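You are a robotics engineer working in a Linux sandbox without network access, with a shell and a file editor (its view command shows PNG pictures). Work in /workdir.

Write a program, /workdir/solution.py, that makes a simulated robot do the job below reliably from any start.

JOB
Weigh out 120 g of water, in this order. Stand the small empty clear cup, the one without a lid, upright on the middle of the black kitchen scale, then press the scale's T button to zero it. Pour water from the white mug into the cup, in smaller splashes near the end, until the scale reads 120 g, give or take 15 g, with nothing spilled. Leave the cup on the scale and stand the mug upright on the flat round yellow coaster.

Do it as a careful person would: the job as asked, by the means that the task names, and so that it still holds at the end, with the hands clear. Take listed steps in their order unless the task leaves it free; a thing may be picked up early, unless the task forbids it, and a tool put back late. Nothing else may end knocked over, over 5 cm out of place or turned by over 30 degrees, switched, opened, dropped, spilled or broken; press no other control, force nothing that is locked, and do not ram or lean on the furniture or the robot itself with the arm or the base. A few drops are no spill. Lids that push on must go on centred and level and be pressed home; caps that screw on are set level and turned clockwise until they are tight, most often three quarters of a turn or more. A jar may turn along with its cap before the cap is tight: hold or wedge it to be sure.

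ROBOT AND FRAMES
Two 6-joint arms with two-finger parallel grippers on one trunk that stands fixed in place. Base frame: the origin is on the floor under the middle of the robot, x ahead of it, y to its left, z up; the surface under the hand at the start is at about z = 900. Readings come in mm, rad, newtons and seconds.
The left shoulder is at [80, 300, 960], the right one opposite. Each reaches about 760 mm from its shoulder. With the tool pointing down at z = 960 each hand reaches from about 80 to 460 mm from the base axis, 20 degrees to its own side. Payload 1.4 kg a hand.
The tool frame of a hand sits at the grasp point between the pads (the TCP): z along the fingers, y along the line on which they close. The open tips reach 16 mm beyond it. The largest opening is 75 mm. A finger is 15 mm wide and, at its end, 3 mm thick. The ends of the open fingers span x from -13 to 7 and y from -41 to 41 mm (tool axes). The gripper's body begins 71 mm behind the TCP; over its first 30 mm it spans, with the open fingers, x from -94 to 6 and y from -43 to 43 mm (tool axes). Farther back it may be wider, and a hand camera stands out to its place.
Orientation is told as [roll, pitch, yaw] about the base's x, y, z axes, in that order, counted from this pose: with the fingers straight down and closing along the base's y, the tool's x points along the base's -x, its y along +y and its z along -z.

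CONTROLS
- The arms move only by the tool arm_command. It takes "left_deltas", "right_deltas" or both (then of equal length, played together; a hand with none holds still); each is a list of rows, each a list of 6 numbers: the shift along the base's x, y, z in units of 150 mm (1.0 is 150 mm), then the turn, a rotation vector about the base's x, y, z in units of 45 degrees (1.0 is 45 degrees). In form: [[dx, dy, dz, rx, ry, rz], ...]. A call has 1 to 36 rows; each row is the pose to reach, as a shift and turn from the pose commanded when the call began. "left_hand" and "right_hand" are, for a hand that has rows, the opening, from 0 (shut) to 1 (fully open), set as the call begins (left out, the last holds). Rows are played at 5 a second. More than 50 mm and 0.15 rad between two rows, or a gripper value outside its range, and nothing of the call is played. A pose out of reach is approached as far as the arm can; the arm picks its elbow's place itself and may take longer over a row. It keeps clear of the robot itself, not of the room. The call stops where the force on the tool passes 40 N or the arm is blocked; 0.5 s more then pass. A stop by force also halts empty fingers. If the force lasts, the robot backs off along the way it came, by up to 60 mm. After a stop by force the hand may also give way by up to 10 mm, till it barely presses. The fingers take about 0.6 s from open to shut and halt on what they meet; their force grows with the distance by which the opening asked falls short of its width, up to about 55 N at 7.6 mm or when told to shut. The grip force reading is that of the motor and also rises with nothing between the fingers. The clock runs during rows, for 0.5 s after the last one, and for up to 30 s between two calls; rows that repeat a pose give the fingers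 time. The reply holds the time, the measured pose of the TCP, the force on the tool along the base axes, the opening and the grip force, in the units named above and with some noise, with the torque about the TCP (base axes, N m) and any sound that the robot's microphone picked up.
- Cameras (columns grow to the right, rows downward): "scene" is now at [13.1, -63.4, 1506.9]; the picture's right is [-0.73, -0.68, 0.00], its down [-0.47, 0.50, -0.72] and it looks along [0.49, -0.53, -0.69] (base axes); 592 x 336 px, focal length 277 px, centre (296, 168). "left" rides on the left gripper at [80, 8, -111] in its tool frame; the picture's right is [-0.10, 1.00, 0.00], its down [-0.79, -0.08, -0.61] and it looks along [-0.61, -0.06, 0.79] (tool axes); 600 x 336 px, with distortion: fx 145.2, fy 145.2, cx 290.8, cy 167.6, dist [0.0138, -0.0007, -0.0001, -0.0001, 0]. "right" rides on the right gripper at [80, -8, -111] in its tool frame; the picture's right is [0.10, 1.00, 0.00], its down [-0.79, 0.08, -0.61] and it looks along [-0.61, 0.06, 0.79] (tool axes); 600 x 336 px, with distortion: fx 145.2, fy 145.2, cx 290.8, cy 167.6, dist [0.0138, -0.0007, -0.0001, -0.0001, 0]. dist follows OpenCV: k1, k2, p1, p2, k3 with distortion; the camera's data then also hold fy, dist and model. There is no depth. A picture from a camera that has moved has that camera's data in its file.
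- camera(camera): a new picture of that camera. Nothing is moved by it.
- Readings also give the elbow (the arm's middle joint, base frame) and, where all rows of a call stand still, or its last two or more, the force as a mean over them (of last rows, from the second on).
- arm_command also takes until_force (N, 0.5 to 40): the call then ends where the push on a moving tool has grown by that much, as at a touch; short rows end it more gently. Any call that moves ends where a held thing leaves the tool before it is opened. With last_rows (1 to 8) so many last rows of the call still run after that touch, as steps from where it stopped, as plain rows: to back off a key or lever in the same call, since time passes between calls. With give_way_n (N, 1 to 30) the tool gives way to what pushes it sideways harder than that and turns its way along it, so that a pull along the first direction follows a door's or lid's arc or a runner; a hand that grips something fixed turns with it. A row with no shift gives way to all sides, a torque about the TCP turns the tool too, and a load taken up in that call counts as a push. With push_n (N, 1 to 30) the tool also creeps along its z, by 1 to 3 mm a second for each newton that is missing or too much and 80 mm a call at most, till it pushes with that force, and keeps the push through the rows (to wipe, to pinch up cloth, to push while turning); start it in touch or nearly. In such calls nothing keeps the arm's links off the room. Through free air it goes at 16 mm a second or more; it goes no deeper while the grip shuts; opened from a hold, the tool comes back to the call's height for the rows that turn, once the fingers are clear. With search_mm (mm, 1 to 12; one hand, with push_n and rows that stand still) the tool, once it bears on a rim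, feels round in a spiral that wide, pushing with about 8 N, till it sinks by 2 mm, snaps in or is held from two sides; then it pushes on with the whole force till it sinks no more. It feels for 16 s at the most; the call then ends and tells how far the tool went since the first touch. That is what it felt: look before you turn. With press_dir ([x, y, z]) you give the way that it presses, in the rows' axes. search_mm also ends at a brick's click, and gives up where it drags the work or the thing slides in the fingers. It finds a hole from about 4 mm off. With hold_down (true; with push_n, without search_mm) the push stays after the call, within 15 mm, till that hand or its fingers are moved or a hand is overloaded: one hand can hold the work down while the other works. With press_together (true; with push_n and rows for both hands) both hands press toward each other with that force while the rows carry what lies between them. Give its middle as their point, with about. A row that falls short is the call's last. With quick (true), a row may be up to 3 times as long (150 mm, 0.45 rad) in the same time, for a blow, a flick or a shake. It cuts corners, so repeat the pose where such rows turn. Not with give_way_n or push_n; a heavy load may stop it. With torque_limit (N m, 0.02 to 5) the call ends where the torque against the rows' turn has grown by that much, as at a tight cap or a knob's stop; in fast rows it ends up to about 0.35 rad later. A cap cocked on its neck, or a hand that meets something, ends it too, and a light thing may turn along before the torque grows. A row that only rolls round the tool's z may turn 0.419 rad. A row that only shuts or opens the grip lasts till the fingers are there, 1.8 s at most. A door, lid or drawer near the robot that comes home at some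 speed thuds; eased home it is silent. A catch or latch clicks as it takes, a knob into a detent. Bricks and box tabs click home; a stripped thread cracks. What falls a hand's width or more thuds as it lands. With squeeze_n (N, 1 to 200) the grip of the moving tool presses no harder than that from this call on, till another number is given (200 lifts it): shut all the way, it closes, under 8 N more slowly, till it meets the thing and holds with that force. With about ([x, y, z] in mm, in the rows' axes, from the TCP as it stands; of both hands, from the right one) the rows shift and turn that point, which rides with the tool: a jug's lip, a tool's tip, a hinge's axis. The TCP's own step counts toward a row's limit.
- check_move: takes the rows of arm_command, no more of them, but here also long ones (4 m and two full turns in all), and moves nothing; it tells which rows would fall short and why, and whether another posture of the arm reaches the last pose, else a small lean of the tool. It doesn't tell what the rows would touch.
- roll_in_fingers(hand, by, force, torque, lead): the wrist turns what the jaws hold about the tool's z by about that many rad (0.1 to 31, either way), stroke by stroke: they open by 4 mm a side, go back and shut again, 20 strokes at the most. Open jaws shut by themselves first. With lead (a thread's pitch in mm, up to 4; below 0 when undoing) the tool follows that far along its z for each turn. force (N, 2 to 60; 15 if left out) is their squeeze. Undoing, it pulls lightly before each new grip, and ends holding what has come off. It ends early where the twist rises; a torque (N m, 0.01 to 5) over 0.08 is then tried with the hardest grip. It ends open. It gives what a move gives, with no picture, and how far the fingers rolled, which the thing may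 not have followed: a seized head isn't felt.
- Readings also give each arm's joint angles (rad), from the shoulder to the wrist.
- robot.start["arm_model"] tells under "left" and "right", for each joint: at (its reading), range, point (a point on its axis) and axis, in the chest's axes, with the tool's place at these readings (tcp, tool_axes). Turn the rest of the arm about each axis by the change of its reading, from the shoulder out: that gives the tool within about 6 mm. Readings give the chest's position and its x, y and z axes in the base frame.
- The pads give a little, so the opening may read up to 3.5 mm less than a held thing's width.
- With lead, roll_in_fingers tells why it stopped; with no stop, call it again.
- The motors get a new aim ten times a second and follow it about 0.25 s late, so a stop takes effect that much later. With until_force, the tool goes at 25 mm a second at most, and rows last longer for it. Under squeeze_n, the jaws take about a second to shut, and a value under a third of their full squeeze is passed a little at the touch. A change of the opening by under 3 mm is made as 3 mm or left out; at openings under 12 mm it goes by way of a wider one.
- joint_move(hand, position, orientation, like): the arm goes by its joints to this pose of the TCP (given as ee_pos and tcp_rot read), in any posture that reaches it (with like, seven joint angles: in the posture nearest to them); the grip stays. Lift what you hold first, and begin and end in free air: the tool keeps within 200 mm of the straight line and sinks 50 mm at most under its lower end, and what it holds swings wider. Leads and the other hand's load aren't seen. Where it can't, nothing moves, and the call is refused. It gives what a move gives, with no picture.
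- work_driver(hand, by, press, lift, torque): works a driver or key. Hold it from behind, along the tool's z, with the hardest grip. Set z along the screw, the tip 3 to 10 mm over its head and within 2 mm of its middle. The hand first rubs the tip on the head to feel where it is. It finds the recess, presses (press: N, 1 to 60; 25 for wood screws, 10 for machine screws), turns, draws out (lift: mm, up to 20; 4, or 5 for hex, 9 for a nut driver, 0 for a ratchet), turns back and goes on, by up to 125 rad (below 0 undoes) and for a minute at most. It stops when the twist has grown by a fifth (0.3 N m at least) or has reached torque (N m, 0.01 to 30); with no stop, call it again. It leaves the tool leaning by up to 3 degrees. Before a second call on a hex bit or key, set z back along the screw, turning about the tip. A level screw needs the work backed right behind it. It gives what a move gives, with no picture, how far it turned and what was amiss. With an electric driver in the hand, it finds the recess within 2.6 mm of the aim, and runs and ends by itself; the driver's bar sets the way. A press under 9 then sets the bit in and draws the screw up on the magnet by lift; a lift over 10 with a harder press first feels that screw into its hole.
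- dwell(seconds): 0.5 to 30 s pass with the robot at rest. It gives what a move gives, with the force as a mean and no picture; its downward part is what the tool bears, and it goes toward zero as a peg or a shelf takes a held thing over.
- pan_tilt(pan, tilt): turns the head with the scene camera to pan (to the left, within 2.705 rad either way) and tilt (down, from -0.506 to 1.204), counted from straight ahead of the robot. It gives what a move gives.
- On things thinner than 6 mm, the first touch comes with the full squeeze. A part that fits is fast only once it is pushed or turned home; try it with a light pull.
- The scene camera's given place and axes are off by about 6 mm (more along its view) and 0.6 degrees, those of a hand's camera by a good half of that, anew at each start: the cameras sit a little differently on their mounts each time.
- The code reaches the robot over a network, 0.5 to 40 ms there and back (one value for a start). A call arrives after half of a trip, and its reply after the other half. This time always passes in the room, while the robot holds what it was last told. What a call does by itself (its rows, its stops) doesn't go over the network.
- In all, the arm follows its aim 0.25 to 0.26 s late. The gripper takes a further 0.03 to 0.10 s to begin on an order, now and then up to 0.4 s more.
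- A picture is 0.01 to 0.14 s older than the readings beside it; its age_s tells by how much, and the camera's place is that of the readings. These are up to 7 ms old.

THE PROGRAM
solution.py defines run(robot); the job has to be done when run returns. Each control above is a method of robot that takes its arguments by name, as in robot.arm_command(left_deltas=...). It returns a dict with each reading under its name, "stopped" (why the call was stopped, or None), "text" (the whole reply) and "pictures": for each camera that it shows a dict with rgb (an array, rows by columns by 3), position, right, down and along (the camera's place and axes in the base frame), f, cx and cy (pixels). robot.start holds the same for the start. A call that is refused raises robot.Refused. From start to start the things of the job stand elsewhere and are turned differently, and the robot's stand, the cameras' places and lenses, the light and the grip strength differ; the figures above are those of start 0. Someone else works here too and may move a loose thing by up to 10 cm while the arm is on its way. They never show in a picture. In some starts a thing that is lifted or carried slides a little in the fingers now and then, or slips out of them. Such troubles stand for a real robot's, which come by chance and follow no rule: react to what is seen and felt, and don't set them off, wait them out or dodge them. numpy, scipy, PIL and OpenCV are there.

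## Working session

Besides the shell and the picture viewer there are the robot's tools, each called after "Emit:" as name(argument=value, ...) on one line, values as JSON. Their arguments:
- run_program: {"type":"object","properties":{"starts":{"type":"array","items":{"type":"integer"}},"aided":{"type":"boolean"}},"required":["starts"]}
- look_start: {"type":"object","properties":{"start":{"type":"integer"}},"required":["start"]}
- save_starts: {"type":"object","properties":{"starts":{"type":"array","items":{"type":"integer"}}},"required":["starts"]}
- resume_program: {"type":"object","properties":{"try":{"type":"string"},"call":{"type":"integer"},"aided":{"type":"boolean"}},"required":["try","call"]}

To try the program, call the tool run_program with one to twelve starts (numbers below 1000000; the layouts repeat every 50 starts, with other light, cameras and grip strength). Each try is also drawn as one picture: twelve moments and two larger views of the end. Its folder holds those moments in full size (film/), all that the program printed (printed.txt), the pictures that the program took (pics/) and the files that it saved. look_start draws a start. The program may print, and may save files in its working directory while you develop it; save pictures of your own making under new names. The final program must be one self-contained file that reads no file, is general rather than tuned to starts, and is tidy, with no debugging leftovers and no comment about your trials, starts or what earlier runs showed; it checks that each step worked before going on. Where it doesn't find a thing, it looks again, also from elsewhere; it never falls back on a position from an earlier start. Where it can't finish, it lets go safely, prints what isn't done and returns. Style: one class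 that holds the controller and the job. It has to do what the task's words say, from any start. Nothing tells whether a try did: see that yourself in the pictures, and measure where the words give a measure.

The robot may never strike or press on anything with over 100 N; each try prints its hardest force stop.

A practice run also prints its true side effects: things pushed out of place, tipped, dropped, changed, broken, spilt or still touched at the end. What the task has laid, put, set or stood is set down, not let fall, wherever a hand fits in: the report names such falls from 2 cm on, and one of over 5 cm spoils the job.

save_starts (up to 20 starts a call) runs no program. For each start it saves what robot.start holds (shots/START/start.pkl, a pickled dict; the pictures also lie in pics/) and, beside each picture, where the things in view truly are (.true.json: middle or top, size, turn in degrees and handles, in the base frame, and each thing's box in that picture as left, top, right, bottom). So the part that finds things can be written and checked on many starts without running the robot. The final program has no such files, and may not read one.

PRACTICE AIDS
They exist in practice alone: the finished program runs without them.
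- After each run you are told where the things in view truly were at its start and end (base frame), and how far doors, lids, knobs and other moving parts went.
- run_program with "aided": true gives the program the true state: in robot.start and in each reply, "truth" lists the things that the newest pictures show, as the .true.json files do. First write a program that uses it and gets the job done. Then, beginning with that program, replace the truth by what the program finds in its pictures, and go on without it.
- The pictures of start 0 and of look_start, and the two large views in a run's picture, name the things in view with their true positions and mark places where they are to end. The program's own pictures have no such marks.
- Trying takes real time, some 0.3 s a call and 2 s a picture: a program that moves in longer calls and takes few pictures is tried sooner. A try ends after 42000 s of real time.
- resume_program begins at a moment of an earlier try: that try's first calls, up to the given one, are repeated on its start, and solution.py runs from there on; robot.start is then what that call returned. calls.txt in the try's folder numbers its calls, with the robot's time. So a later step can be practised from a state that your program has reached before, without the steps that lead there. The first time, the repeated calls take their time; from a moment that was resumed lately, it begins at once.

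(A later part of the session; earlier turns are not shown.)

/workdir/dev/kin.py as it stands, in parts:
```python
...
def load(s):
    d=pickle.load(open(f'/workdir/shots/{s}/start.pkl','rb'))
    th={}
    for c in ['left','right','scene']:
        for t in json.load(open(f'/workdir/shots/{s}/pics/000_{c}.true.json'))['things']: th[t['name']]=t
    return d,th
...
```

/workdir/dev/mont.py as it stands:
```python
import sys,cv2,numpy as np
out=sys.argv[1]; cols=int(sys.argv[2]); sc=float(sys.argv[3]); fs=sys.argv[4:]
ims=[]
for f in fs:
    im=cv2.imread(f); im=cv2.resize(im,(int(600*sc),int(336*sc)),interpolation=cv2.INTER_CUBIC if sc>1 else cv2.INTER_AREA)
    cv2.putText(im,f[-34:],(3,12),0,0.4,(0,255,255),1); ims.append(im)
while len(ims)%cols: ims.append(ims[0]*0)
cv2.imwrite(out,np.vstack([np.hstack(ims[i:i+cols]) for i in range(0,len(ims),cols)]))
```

Emit:
run_program(starts=[4], aided=true)

```text
start 4: the program ran to its end; ended at 32 s after 36 calls; force stops 0; side effects: none; picture: runs/004_start4/film.png
truly, at the start (base frame, mm): rinsing cup middle [536.0, 277.0, 943.0], turned 95.0 degrees; kitchen scale pan top [548.0, 90.0, 918.0], turned -90.0 degrees; kitchen scale tare button middle [444.0, 35.0, 919.0], slid to -0.0 (shut 0.0, open 2.0); plastic mug middle [474.0, -205.0, 955.0], turned 173.0 degrees; round coaster middle [644.0, -86.0, 902.0], turned -80.0 degrees; kitchen scale middle [530.0, 90.0, 909.0], turned -90.0 degrees; gear bearing middle [660.0, -300.0, 907.0], turned -90.0 degrees; sorting tray middle [687.0, -430.0, 917.0], turned -90.0 degrees; sponge middle [700.0, 390.0, 916.0]; chick figurine middle [672.0, 480.0, 920.0], turned -60.0 degrees; sanding block middle [720.0, 280.0, 915.0], turned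 -2.0 degrees; fox figurine middle [667.0, 529.0, 925.0], turned -100.0 degrees; plastic scraper middle [725.0, 212.0, 906.0], turned -90.0 degrees
truly, at the end (base frame, mm): rinsing cup middle [536.0, 277.0, 943.0], turned 95.0 degrees; kitchen scale pan top [548.0, 90.0, 918.0], turned -90.0 degrees; kitchen scale tare button middle [444.0, 35.0, 919.0], slid to -0.0 (shut 0.0, open 2.0); plastic mug middle [474.0, -205.0, 955.0], turned 173.0 degrees; round coaster middle [644.0, -86.0, 902.0], turned -80.0 degrees; kitchen scale middle [530.0, 90.0, 909.0], turned -90.0 degrees; green gear middle [646.0, -304.0, 911.0], turned to -0.0 degrees (shut 0.0, open 360.0); green gear middle [652.0, -288.0, 911.0], turned to -0.0 degrees (shut 0.0, open 360.0); green sun gear middle [660.0, -300.0, 912.0], turned to 0.0 degrees (shut 0.0, open 360.0); gear bearing middle [660.0, -300.0, 907.0], turned -90.0 degrees; green gear middle [660.0, -314.0, 911.0], turned to -0.0 degrees (shut 0.0, open 360.0); green gear middle [674.0, -304.0, 911.0], turned to -0.0 degrees (shut 0.0, open 360.0); plastic scraper middle [725.0, 212.0, 906.0], turned -90.0 degrees; sponge middle [700.0, 390.0, 916.0]; sorting tray middle [687.0, -430.0, 917.0], turned -90.0 degrees; dryer heat dial middle [751.0, -230.0, 944.0], turned to -45.0 degrees (shut -45.0, open 45.0)
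truly, parts that move: kitchen scale tare button slides from 0 (shut) to 2 (open) mm: -0 at the start, -0 to -0 on the way, -0 at the end; green sun gear turns from 0 (shut) to 360 (open) degrees: 0 at the start, 0 to 0 on the way, 0 at the end; dryer heat dial turns from -45 (shut) to 45 (open) degrees: -45 at the start, -45 to -45 on the way, -45 at the end; dryer start button slides from 0 (shut) to 2 (open) mm: -0 at the start, -0 to -0 on the way, -0 at the end; green gear turns from 0 (shut) to 360 (open) degrees: -0 at the start, -0 to -0 on the way, -0 at the end; green gear turns from 0 (shut) to 360 (open) degrees: -0 at the start, -0 to -0 on the way, -0 at the end; green gear turns from 0 (shut) to 360 (open) degrees: -0 at the start, -0 to -0 on the way, -0 at the end; green gear turns from 0 (shut) to 360 (open) degrees: -0 at the start, -0 to -0 on the way, -0 at the end
2.0, 70.0, 85.0], 'yaw': 95.0, 'tilt': 0, 'foot_top_z': [900.0, 985.0]}, {'name': 'kitchen scale pan', 'top': [548.0, 90.0, 918.0], 'size': [146.0, 140.0], 'yaw': -90.0}, {'name': 'kitchen scale tare button', 'centre': [444.0, 35.0, 919.0], 'handles': [[444.0, 35.0, 921.0]], 'moves': 'slides', 'axis': [0.0, 0.0, -1.0], 'now': -0.0, 'shut_open': [0.0, 2.0]}, {'name': 'plastic mug', 'centre': [474.0, -205.0, 955.0], 'size': [121.0, 82.0, 110.0], 'yaw': 173.0, 'tilt': 0, 'foot_top_z': [900.0, 1010.0], 'handles': [[420.0, -199.0, 963.0]]}, {'name': 'round coaster', 'centre': [644.0, -86.0, 902.0], 'size': [112.0, 112.0, 4.0], 'yaw': -80.0, 'tilt': 0, 'foot_top_z': [900.0, 904.0]}, {'name': 'kitchen scale', 'centre': [530.0, 90.0, 909.0], 'size': [170.0, 220.0, 18.0], 'yaw': -90.0, 'tilt': 0, 'foot_top_z': [900.0, 918.0]}, {'name': 'green gear', 'centre': [646.0, -304.0, 911.0], 'moves': 'turns',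 'axis': [0.0, 0.0, 1.0], 'pivot': [646.0, -304.0, 900.0], 'now': -0.0, 'shut_open': [0.0, 360.0]}, {'name': 'green gear', 'centre': [652.0, -288.0, 911.0], 'moves': 'turns', 'axis': [0.0, 0.0, 1.0], 'pivot': [652.0, -288.0, 900.0], 'now': -0.0, 'shut_open': [0.0, 360.0]}, {'name': 'green sun gear', 'centre': [660.0, -300.0, 912.0], 'moves': 'turns', 'axis': [0.0, 0.0, 1.0], 'pivot': [660.0, -300.0, 900.0], 'now': 0.0, 'shut_open': [0.0, 360.0]}, {'name': 'gear bearing', 'centre': [660.0, -300.0, 907.0], 'size': [54.0, 54.0, 15.0], 'yaw': -90.0, 'tilt': 0, 'foot_top_z': [900.0, 915.0]}, {'name': 'green gear', 'centre': [660.0, -314.0, 911.0], 'moves': 'turns', 'axis': [0.0, 0.0, 1.0], 'pivot': [660.0, -314.0, 900.0], 'now': -0.0, 'shut_open': [0.0, 360.0]}, {'name': 'green gear', 'centre': [668.0, -288.0, 911.0], 'moves': 'turns', 'axis': [0.0, 0.0, 1.0], 'pivot': [668.0, -288.0, 900.0], 'now': -0.0, 'shut_open': [0.0, 360.0]}, {'name': 'green gear', 'centre': [674.0, -304.0, 911.0], 'moves': 'turns', 'axis': [0.0, 0.0, 1.0], 'pivot': [674.0, -304.0, 900.0], 'now': -0.0, 'shut_open': [0.0, 360.0]}, {'name': 'sanding block', 'centre': [720.0, 280.0, 915.0], 'size': [110.0, 62.0, 30.0], 'yaw': -2.0, 'tilt': 0, 'foot_top_z': [900.0, 930.0]}, {'name': 'plastic scraper', 'centre': [725.0, 212.0, 906.0], 'size': [42.0, 140.0, 12.0], 'yaw': -90.0, 'tilt': 0, 'foot_top_z': [900.0, 912.0]}, {'name': 'sponge', 'centre': [700.0, 390.0, 916.0], 'corners': [[737.0, 351.0, 903.0], [722.0, 439.0, 903.0], [663.0, 429.0, 903.0], [678.0, 341.0, 917.0]], 'top_z': 932.0}], 'pictures': {}}
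```

```bash
cd /workdir; ls runs/004_start4 runs/004_start4/pics; cut -c1-700 runs/004_start4/printed.txt; cut -c1-150 runs/004_start4/calls.txt; python3 dev/mont.py /tmp/m.png 3 1.1 runs/004_start4/pics/*{left,right}.png
```

```text
runs/004_start4:
calls.txt
film
film.png
pics
printed.txt
solution.py

runs/004_start4/pics:
000_left.json
000_left.png
000_right.json
000_right.png
000_scene.json
000_scene.png
003_scene.json
003_scene.png
006_left.json
006_left.png
008_left.json
008_left.png
011_left.json
011_left.png
012_scene.json
012_scene.png
014_left.json
014_left.png
017_left.json
017_left.png
020_left.json
020_left.png
021_scene.json
021_scene.png
023_left.json
023_left.png
024_scene.json
024_scene.png
026_left.json
026_left.png
027_scene.json
027_scene.png
029_right.json
029_right.png
031_right.json
031_right.png
032_scene.json
032_scene.png
034_right.json
034_right.png
035_scene.json
035_scene.png
<class 'list'> ['Refused', '__class__', '__copy__', '__deepcopy__', '__delattr__', '__dict__', '__dir__', '__doc__', '__eq__', '__firstlineno__', '__format__', '__ge__', '__getattr__', '__getattribute__', '__getstate__', '__gt__', '__hash__', '__init__', '__init_subclass__', '__le__', '__lt__', '__module__', '__ne__', '__new__', '__reduce__', '__reduce_ex__', '__repr__', '__setattr__', '__sizeof__', '__static_attributes__', '__str__', '__subclasshook__', '__weakref__', '_answer', '_n', 'start']
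go left [ 306.4  302.1 1020. ] err [ 0.4  0.9 -1.5] [-0.    0.46  0.11] F [-3.3, 0.0, -2.8] gap 74.9 t 1.5
go right [ 308.  -300.6 1020. ] err [-2.1 -0.2 -1.7] [0.06 0.34 0.  ] F [-2.2, -1.3, -3.3] gap 74.9 t 3.1
time_s: 3.1
left_ee_pos: [306.9, 303.0, 1018.6]
left_tcp_rot: [0.007, 0.002, 0.002]
left_ft_force: [-1.6, -0.7, -2.2]
left_moment: [0.02, -0.03, -0.01]
left_finger_gap: 74.9
left_finger_force: 0.1
left_joint angles: [-0.005, 0.082, 0.0, 1.588, 1.475, 1.578, -0.005]
left_elbow: [102.0, 299.9, 1223.0]
right_ee_pos: [305.9, -300.8, 1018.3]
right_tcp_rot: [0.006, -0.004, 0.0]
right_ft_force: [-2.2, -1.3, -3.3]
right_moment: [0.04, -0.08, 0.06]
right_finger_gap: 74.9
right_finger_force: 0.0
right_joint angles: [-0.005, 0.073, 0.0, 1.597, 1.468, 1.566, -0.005]
right_elbow: [98.9, -300.1, 1222.9]
right joints allow a turn about the tool's z of: [2.094, -2.094]
chest position: [-0.1, -0.1, 960.1]
chest axes: [[1.0, 0.0, 0.0], [0.0, 1.0, 0.0], [0.0, 0.0, 1.0]]
head pan, tilt: [0.033, 0.705]
dict_keys(['stopped', 'text', 'time_s', 'left_ee_pos', 'left_tcp_rot', 'left_ft_force', 'left_moment', 'left_finger_gap', 'left_finger_force', 'left_joint angles', 'left_elbow', 'right_ee_pos', 'right_tcp_rot', 'right_ft_force', 'right_moment', 'right_finger_gap', 'right_finger_force', 'right_joint angles', 'right_elbow', "right joints allow a turn about the tool's z of", 'chest position', 'chest axes', 'head pan, tilt', 'truth', 'pictures']) dict_keys([])
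taken dict_keys(['stopped', 'text', 'taken', 'truth', 'pictures'])
time_s: 4.2
left_ee_pos: [307.0, 303.0, 1018.6]
left_tcp_rot: [0.007, 0.002, 0.002]
left_ft_force: [-1.6, -0.4, -3.3]
left_moment: [0.02, -0.06, 0.06]
left_finger_gap: 74.9
left_finger_force: 0.0
left_joint angles: [-0.005, 0.082, 0.0, 1.588, 1.475, 1.578, -0.005]
left_elbow: [102.0, 299.9, 1223.0]
right_ee_pos: [306.0, -300.8, 1018.3]
right_tcp_rot: [0.006, -0.005, 0.0]
right_ft_force: [-1.7, -0.3, -2.2]
right_moment: [-0.01, 0.01, 0.01]
right_finger_gap: 74.9
right_finger_force: 0.0
right_joint angles: [-0.005, 0.073, 0.0, 1.595, 1.468, 1.566, -0.003]
right_elbow: [98.9, -300.1, 1222.9]
chest position: [-0.1, -0.1, 960.1]
chest axes: [[1.0, 0.0, 0.0], [0.0, 1.0, 0.0], [0.0, 0.0, 1.0]]
head pan, tilt: [-0.002, 0.899] dict_keys(['stopped', 'text', 'time_s', 'left_ee_pos', 'left_tcp_rot', 'left_ft_force', 'left_moment', 'left_finger_gap', 'left_finger_force', 'left_joint angles', 'left_elbow', 'right_ee_pos', 'right_tcp_rot', 'right_ft_force', 'right_moment', 'right_finger_gap', 'right_finger_force', 'right_joint angles', 'right_elbow', 'chest position', 'chest axes', 'head pan, tilt', 'truth', 'pictures']) dict_keys([])
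go left [ 416.14  282.79 1053.  ] err [-1.44 -0.39  2.3 ] [0.21 0.2  0.02] F [4.5, 0.8, 3.2] gap 74.9 t 5.8
go left [ 526.01  277.48 1053.  ] err [-2.71  0.02  1.  ] [-0.15 -0.5   0.02] F [3.2, 0.0, 2.8] gap 74.9 t 7.1
go left [ 466.08  280.38 1003.  ] err [ 3.72 -0.68 -3.  ] [-0.16  0.5  -0.15] F [5.4, 0.2, 2.9] gap 74.9 t 8.3
go left [466.08 280.38 953.  ] err [-0.08 -0.68  1.6 ] [-0.16  0.   -0.16] F [3.8, -0.5, 1.8] gap 74.9 t 9.2
go left [ 416.14  282.79 1033.  ] err [-0.44  0.71 -2.8 ] [ 0.28 -0.52 -0.07] F [-2.4, 1.0, -2.4] gap 74.9 t 10.6
go left [ 444.   35. 1009.] err [1.3 3.1 3.5] [-0.12 -0.43  0.66] F [2.4, -2.6, 1.0] gap 74.9 t 13.0
go left [444.  35. 959.] err [-1.1  1.1 -1.4] [0.41 0.59 0.  ] F [-1.0, 0.8, -0.1] gap 0.0 t 14.5
go left [444. 205. 969.] err [ 2.2 -5.  -1.2] [ 0.85 -0.44 -0.48] F [4.9, -1.2, 2.2] gap 74.9 t 18.4
go left [444. 205. 969.] err [-3.5  1.9  2.9] [-0.48  0.37  0.92] F [-1.6, 1.4, 0.2] gap 74.9 t 21.7
go right [ 330.67 -188.03 1033.  ] err [1.23 1.73 0.2 ] [-0.26  0.23  0.19] F [2.1, 1.8, 2.9] gap 74.9 t 23.7
go right [ 370.37 -192.91  973.  ] err [1.73 1.01 4.7 ] [ 0.81 -0.79  0.11] F [-0.3, 0.2, 3.6] gap 74.9 t 24.9
go right [ 399.53 -265.94  973.  ] err [-3.63 -1.66 -5.5 ] [-1.32 -0.18 -0.43] F [-3.5, 4.1, -1.0] gap 74.9 t 27.8
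{'stopped': None, 'text': "right hand would fall short: row 1 (row 1: the arm can't take that pose from this posture; short by 245.0 mm and 0.0 rad; no clear posture reaches the last pose from here)", 'right hand would fall short': "row 1 (row 1: the arm can't take that pose from this posture; short by 245.0 mm and 0.0 rad; no clear posture reaches the last pose from here)", 'truth': [{'name': 'rinsing cup', 'centre': [536.0, 277.0, 943.0], 'size': [72.0, 70.0, 85.0], 'yaw': 95.0, 'tilt': 0, 'foot_top_z': [900.0, 985.0]}, {'name': 'kitchen scale pan', 'top': [548.0, 90.0, 918.0], 'size': [146.0, 140.0], 'yaw': -90.0}, {'name': 'kitchen scale tare button', 'centre': [444.0, 35.0, 919.0], 'han
1 1.5 s arm_command
2 3.1 s arm_command
3 3.1 s camera
4 4.2 s pan_tilt
5 5.8 s arm_command
6 5.8 s camera
7 7.1 s arm_command
8 7.1 s camera
9 8.3 s arm_command
10 8.3 s camera
11 8.3 s camera
12 9.2 s arm_command
13 9.3 s camera
14 10.6 s arm_command
15 13.0 s arm_command
16 13.0 s camera
17 14.5 s arm_command
18 14.5 s camera
19 14.5 s camera
20 18.4 s arm_command
21 18.5 s camera
22 18.5 s camera
23 21.7 s arm_command
24 21.7 s camera
25 21.8 s camera
26 23.7 s arm_command
27 23.7 s camera
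28 24.9 s arm_command
29 24.9 s camera
30 24.9 s camera
31 27.8 s arm_command
32 27.9 s camera
33 27.9 s camera
34 27.9 s check_move
35 29.6 s pan_tilt
36 32.1 s pan_tilt
```

View /workdir/runs/004_start4/film.png

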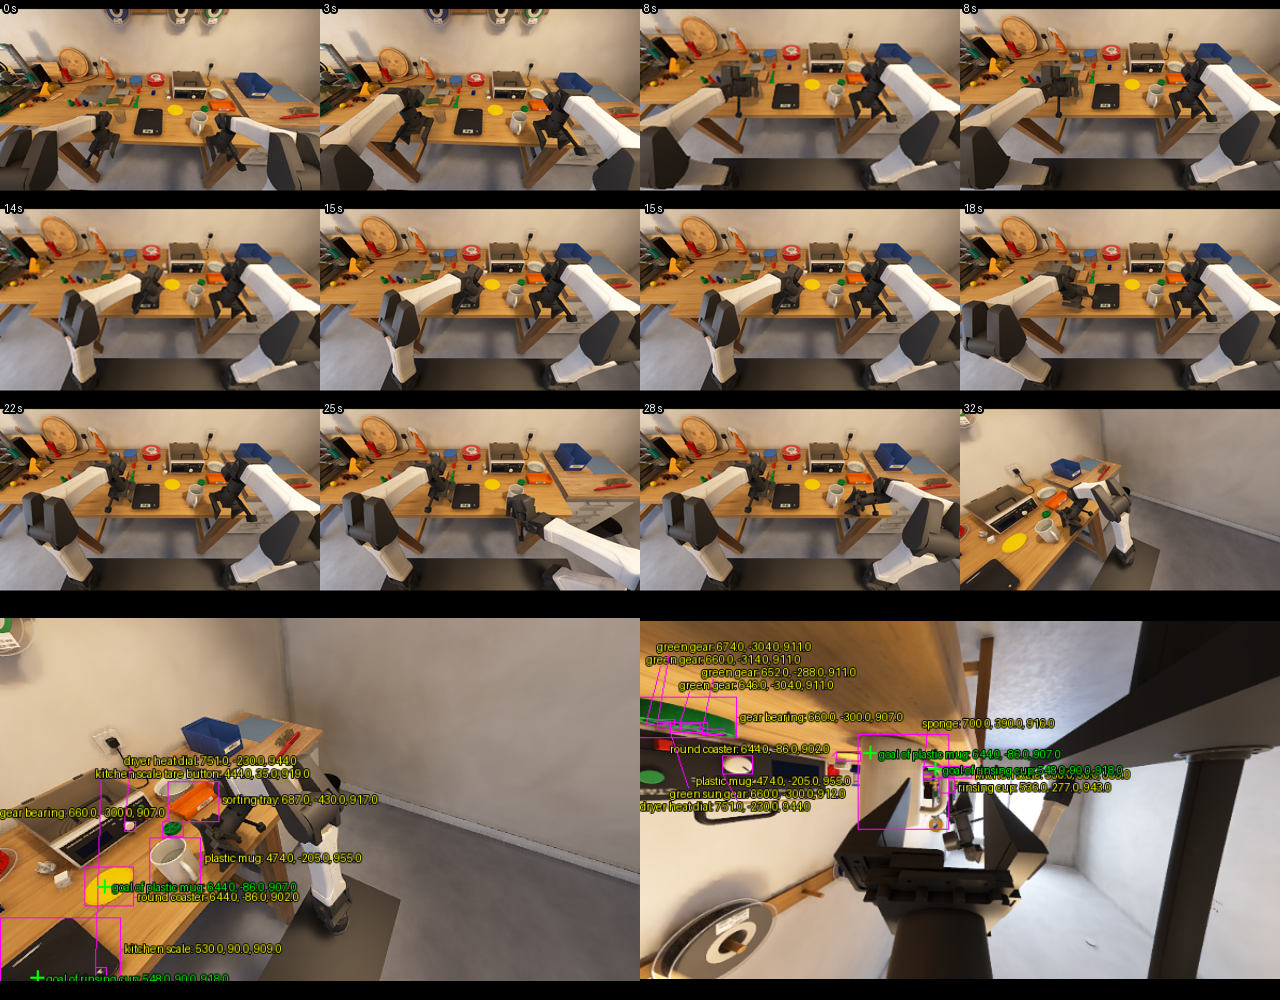

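View /tmp/m.png

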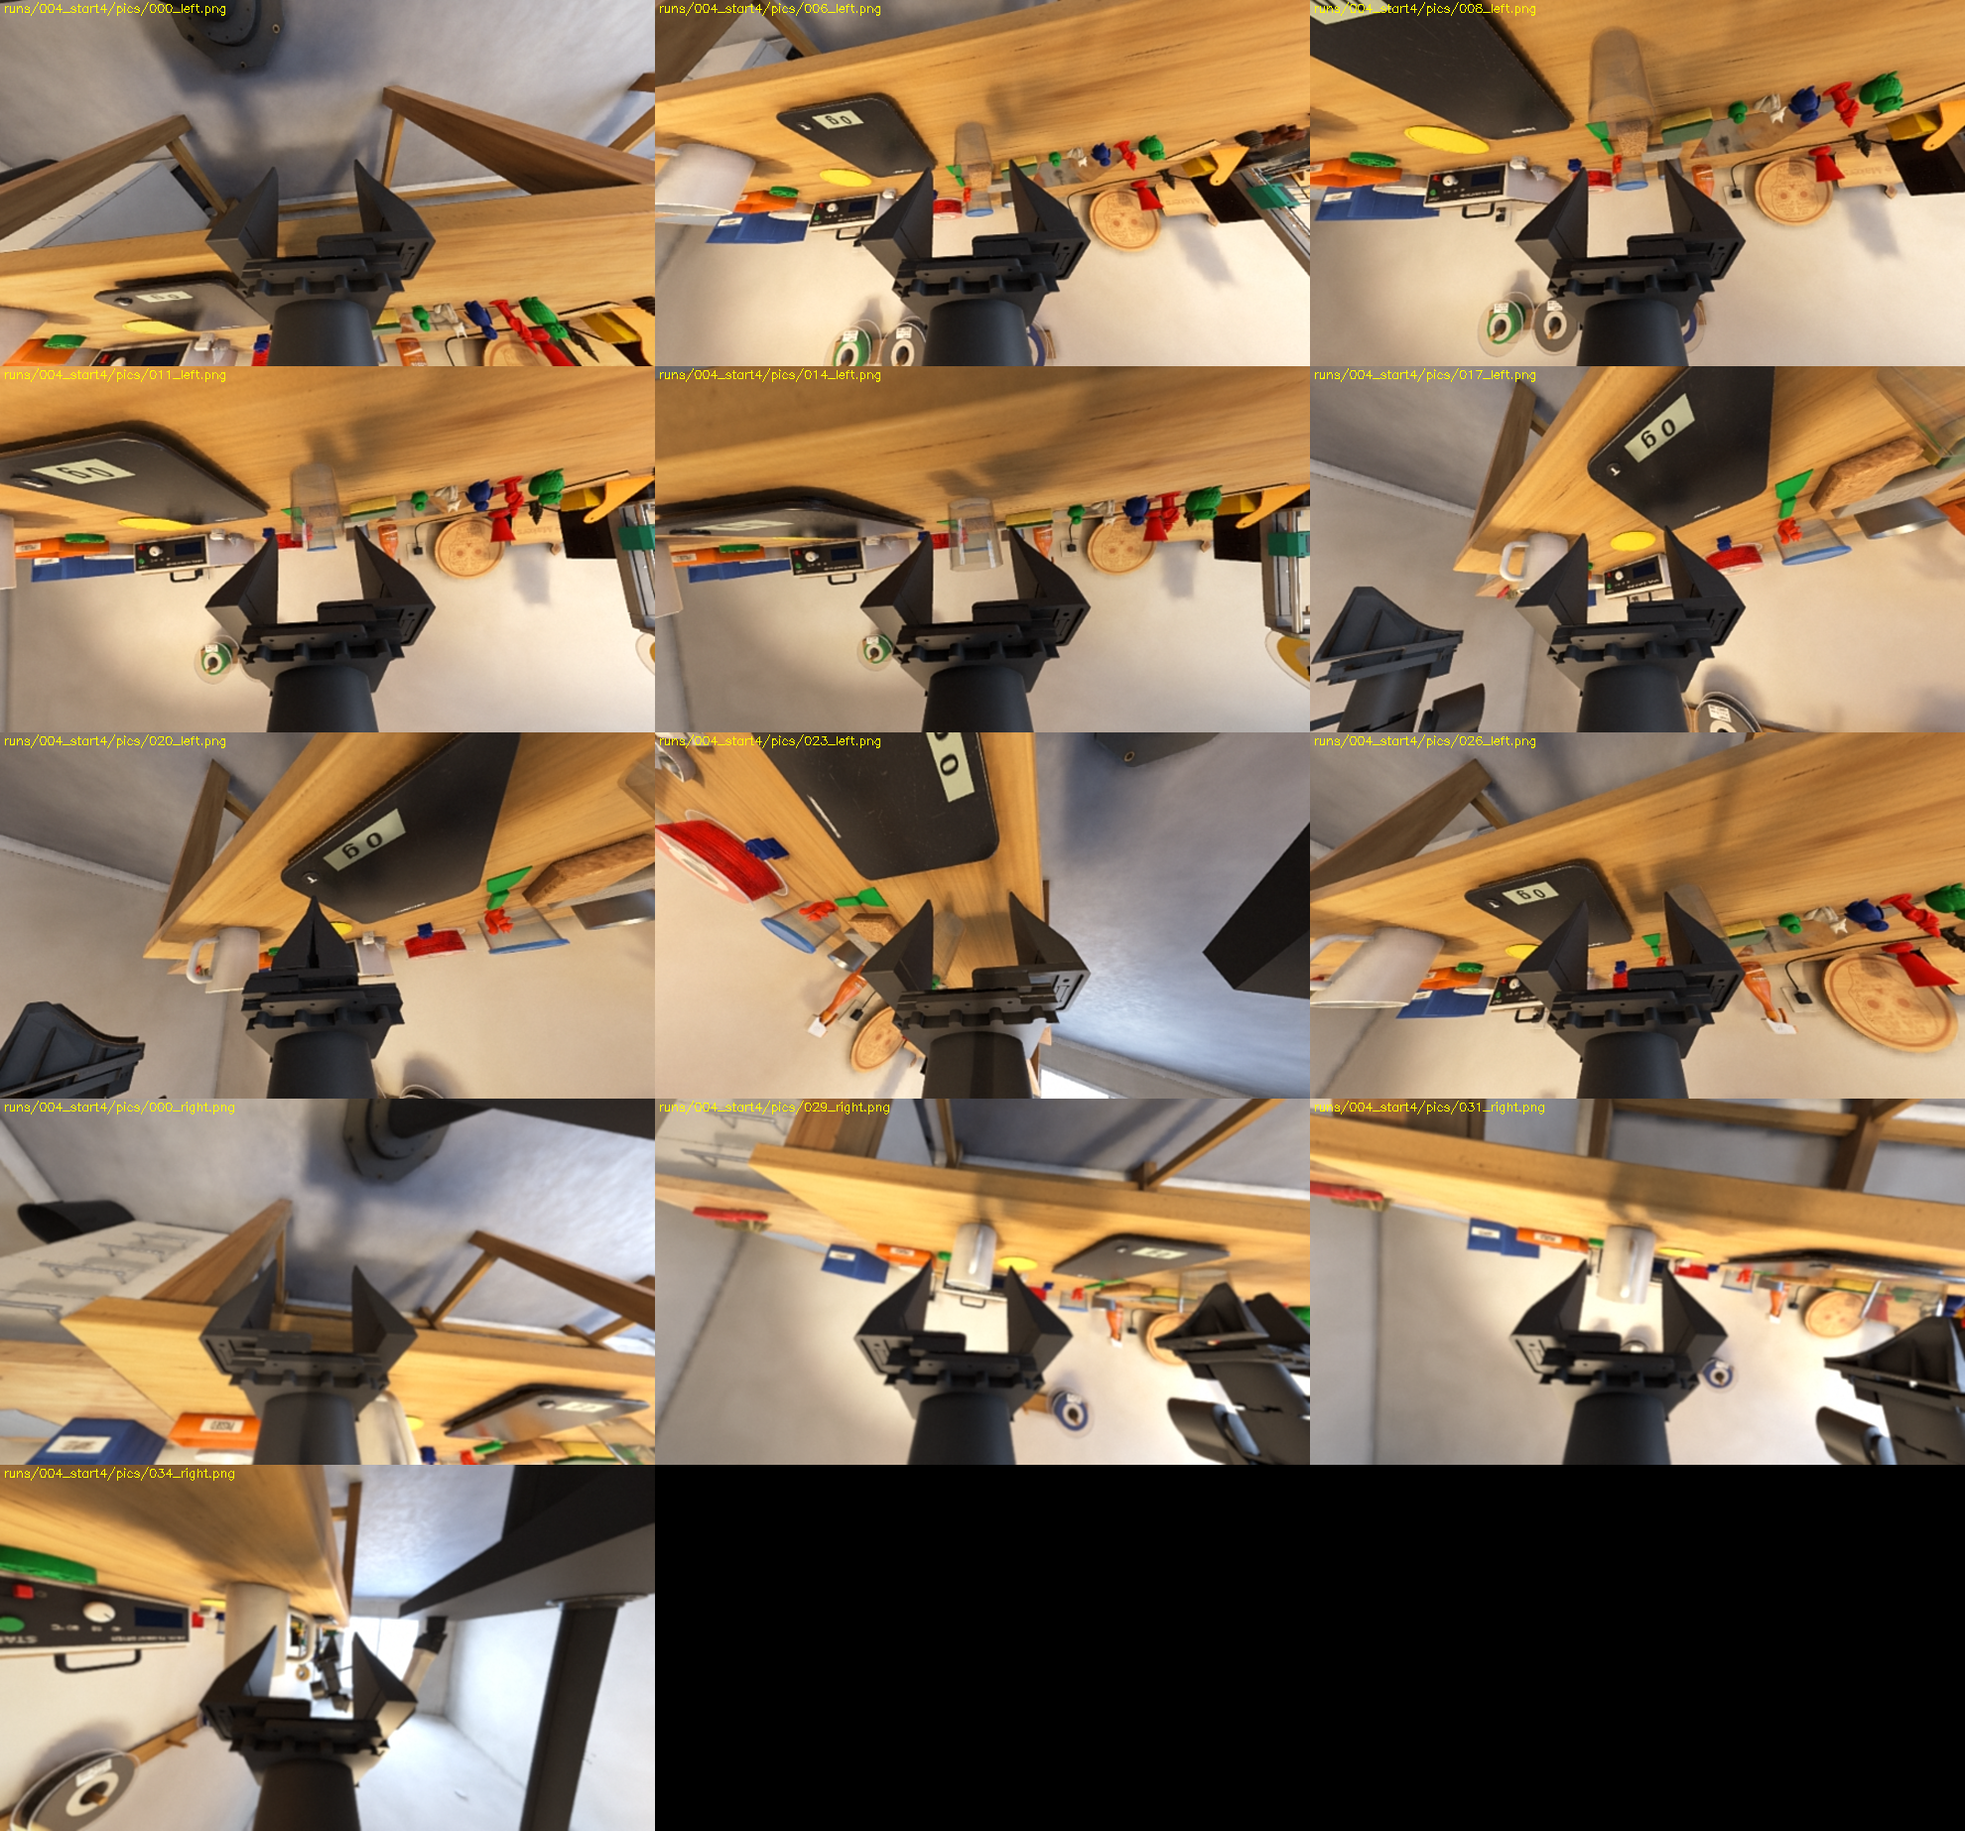

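```bash
cd /workdir; cat > dev/viz.py <<'E'
import numpy as np, cv2, json, sys
sys.path.insert(0,'/workdir/dev')
from kin import *
np.set_printoptions(precision=2,suppress=True,linewidth=200)
def loadpic(f):
    c=json.load(open(f[:-4]+'.json')); c['rgb']=cv2.imread(f)[:,:,::-1].copy(); return c
def proj(c,P):
    P=np.asarray(P,float)-c['position']
    M=np.array([c['right'],c['down'],c['along']])
    q=P@M.T; x=q[...,0]/q[...,2]; y=q[...,1]/q[...,2]
    if 'dist' in c:
        k1,k2,p1,p2,k3=c['dist']; r=x*x+y*y; g=1+k1*r+k2*r*r+k3*r**3
        x,y=x*g+2*p1*x*y+p2*(r+2*x*x),y*g+p1*(r+2*y*y)+2*p2*x*y
    return np.stack([c['f']*x+c['cx'],c.get('fy',c['f'])*y+c['cy']],-1)
def ring(c,r,z,n=60):
    a=np.linspace(0,2*np.pi,n); return np.c_[c[0]+r*np.cos(a),c[1]+r*np.sin(a),np.full(n,z)]
def tile(c,box,sc,curves=(),flip=False):
    x0,y0,x1,y1=box
    im=cv2.resize(c['rgb'][y0:y1,x0:x1,::-1],None,fx=sc,fy=sc,interpolation=cv2.INTER_CUBIC)
    for P in curves:
        uv=(proj(c,P)-[x0,y0])*sc-0.5
        cv2.polylines(im,[np.int32(uv*16)],False,(255,0,255),1,cv2.LINE_AA,4)
    return im[::-1,::-1] if flip else im
def grid(ims,cols):
    h=max(i.shape[0] for i in ims); w=max(i.shape[1] for i in ims)
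    ims=[cv2.copyMakeBorder(np.ascontiguousarray(i),0,h-i.shape[0],0,w-i.shape[1],0) for i in ims]
    while len(ims)%cols: ims.append(ims[0]*0)
    return np.vstack([np.hstack(ims[i:i+cols]) for i in range(0,len(ims),cols)])
E
cat > /tmp/a.py <<'E'
from viz import *
D='runs/004_start4/pics/'
cup=[ring((536,277),35,985),ring((536,277),26,900)]
sc=[np.array([[420,5,918],[640,5,918],[640,175,918],[420,175,918],[420,5,918]]),ring((444,35),7,921)]
ims=[tile(loadpic(D+'008_left.png'),(200,10,380,190),3,cup+sc,1),tile(loadpic(D+'014_left.png'),(245,110,335,200),6,cup,1),tile(loadpic(D+'020_left.png'),(240,40,375,175),4,sc,1),
tile(loadpic(D+'026_left.png'),(0,140,135,275),4,[],1),tile(loadpic(D+'034_right.png'),(190,95,298,203),5,[],1),tile(loadpic(D+'020_left.png'),(160,165,250,255),6,[],1)]
cv2.imwrite('/tmp/m.png',grid(ims,3))
E
PYTHONPATH=dev python3 /tmp/a.py
```

```text
Traceback (most recent call last):
  File "/tmp/a.py", line 1, in <module>
    from viz import *
  File "/workdir/dev/viz.py", line 1, in <module>
    import numpy as np, cv2, json, sys
ModuleNotFoundError: No module named 'cv2'
```

View /tmp/m.png

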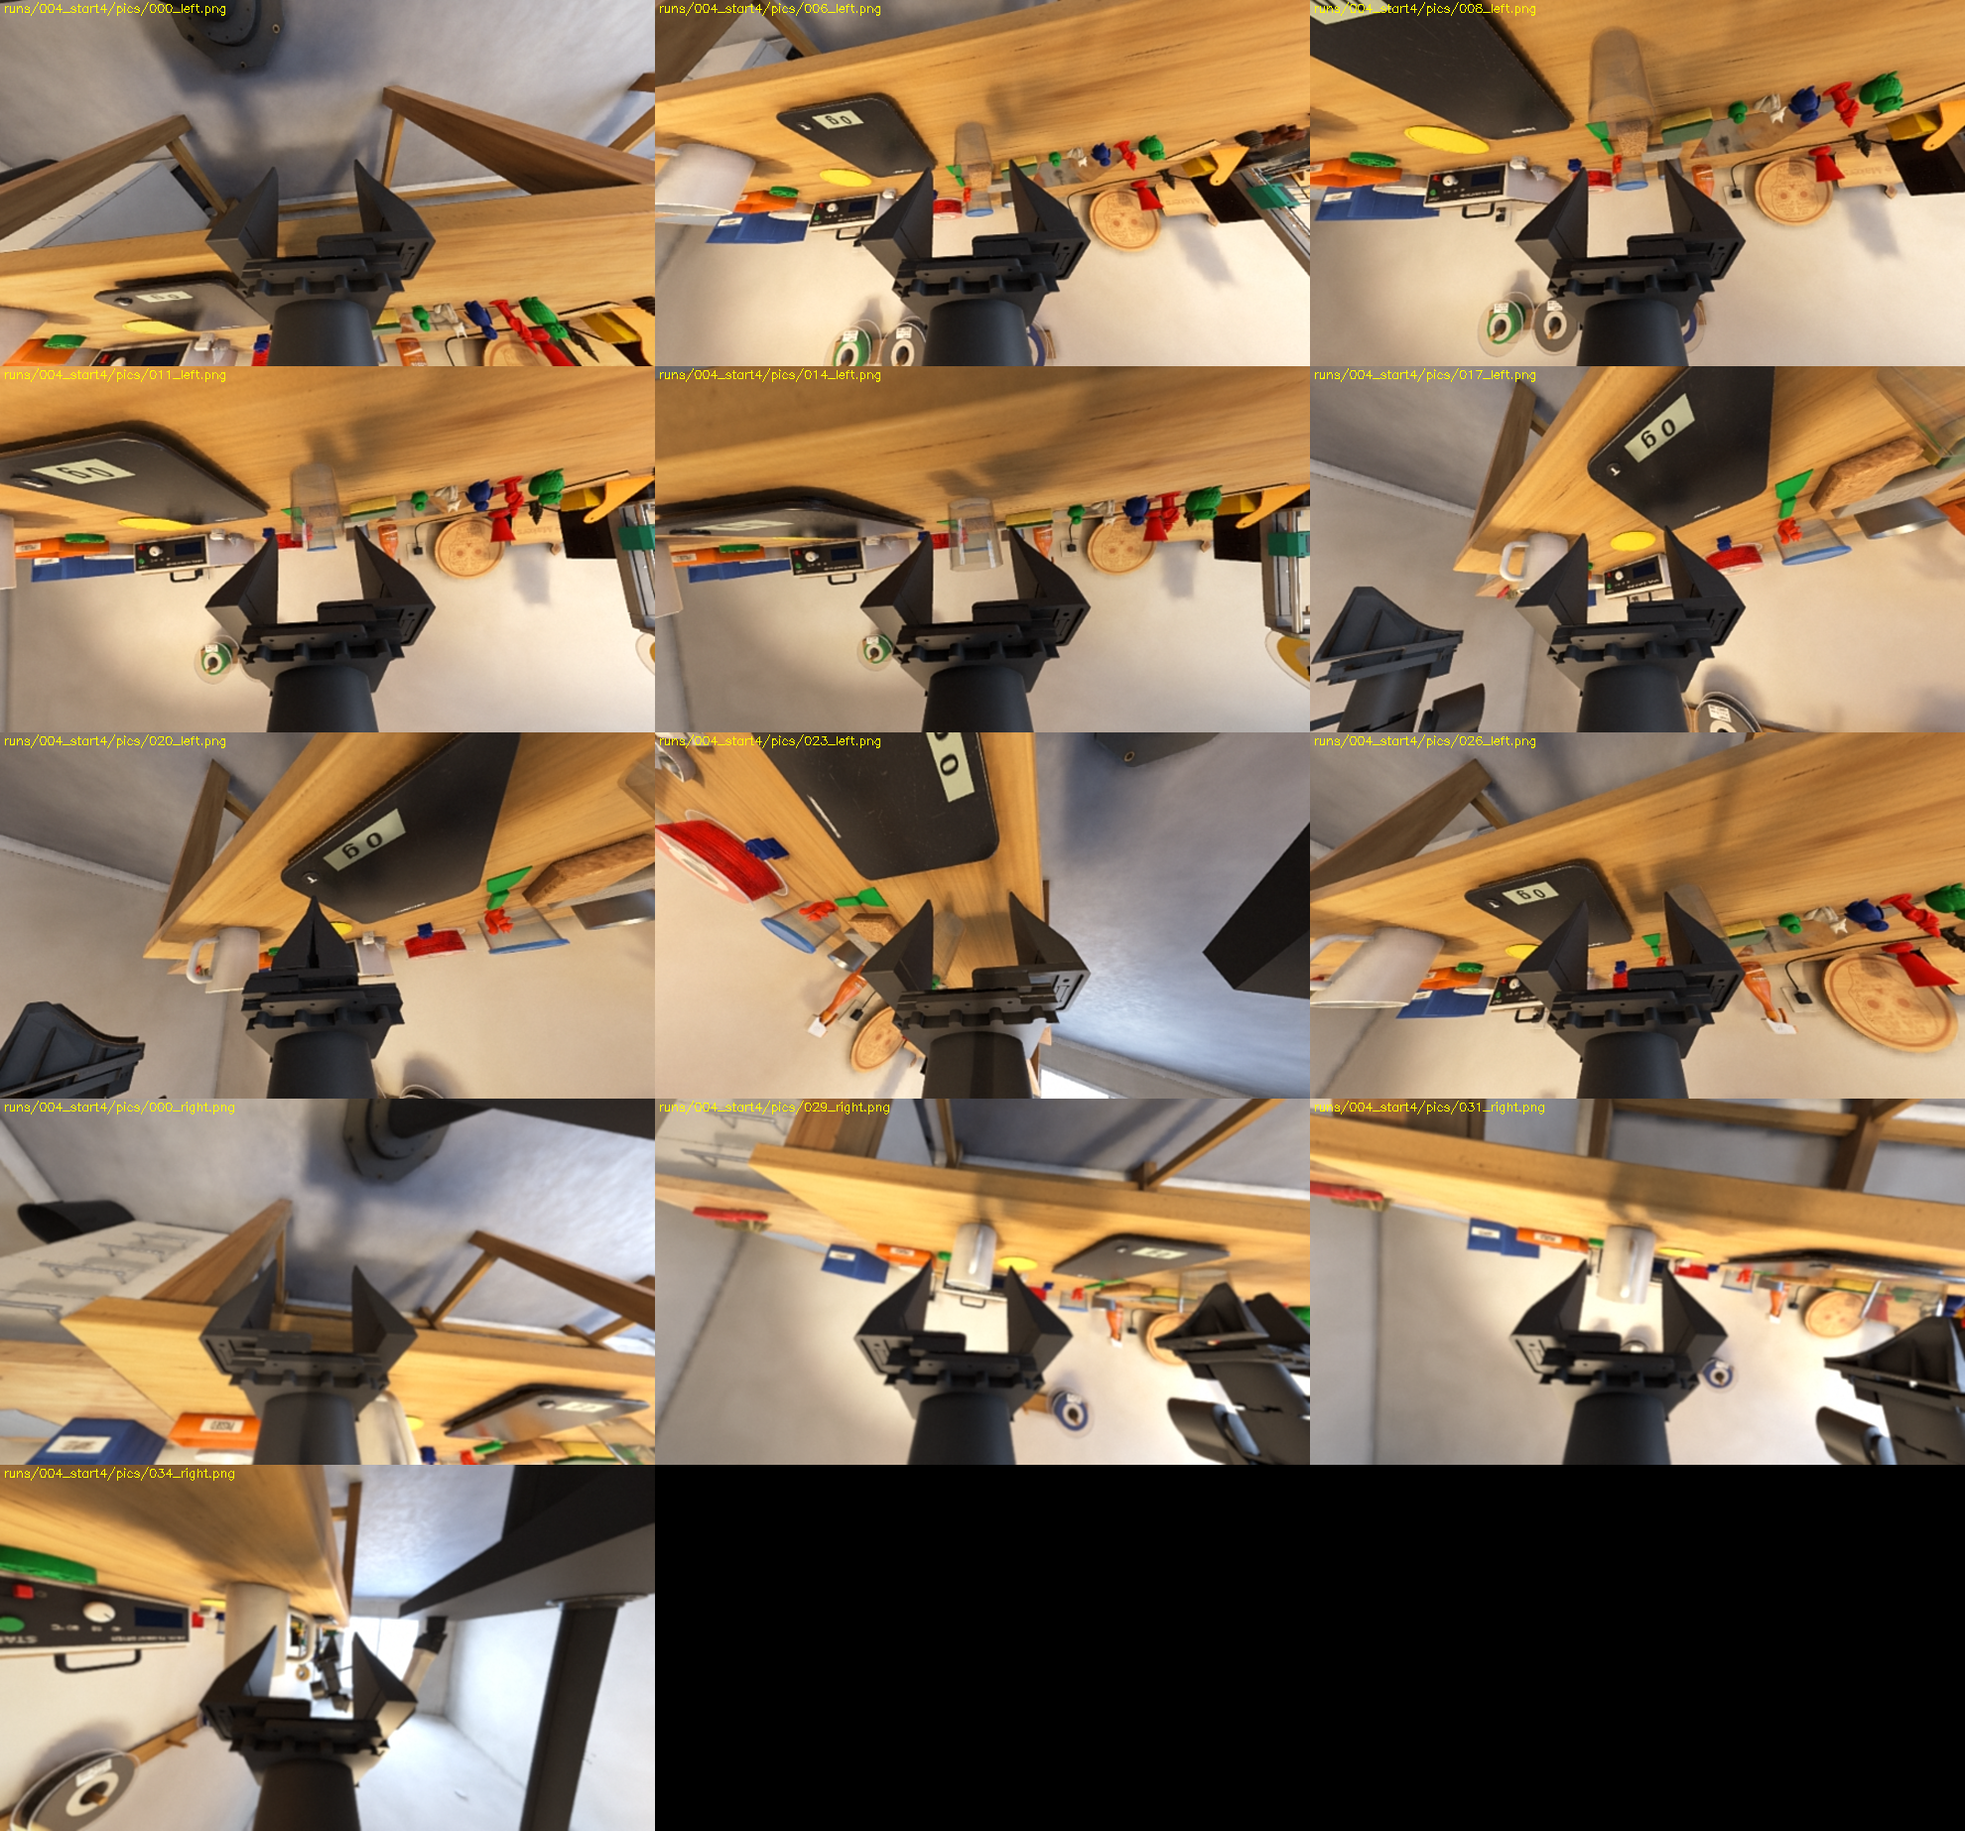

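```bash
cd /workdir; cat > py <<'E'
#!/bin/bash
rm -f /tmp/m.png
PYTHONPATH=/workdir/dev:/workdir:$PYTHONPATH exec python3 "$@"
E
chmod +x py; ./py /tmp/a.py
```

```text
(no output)
```

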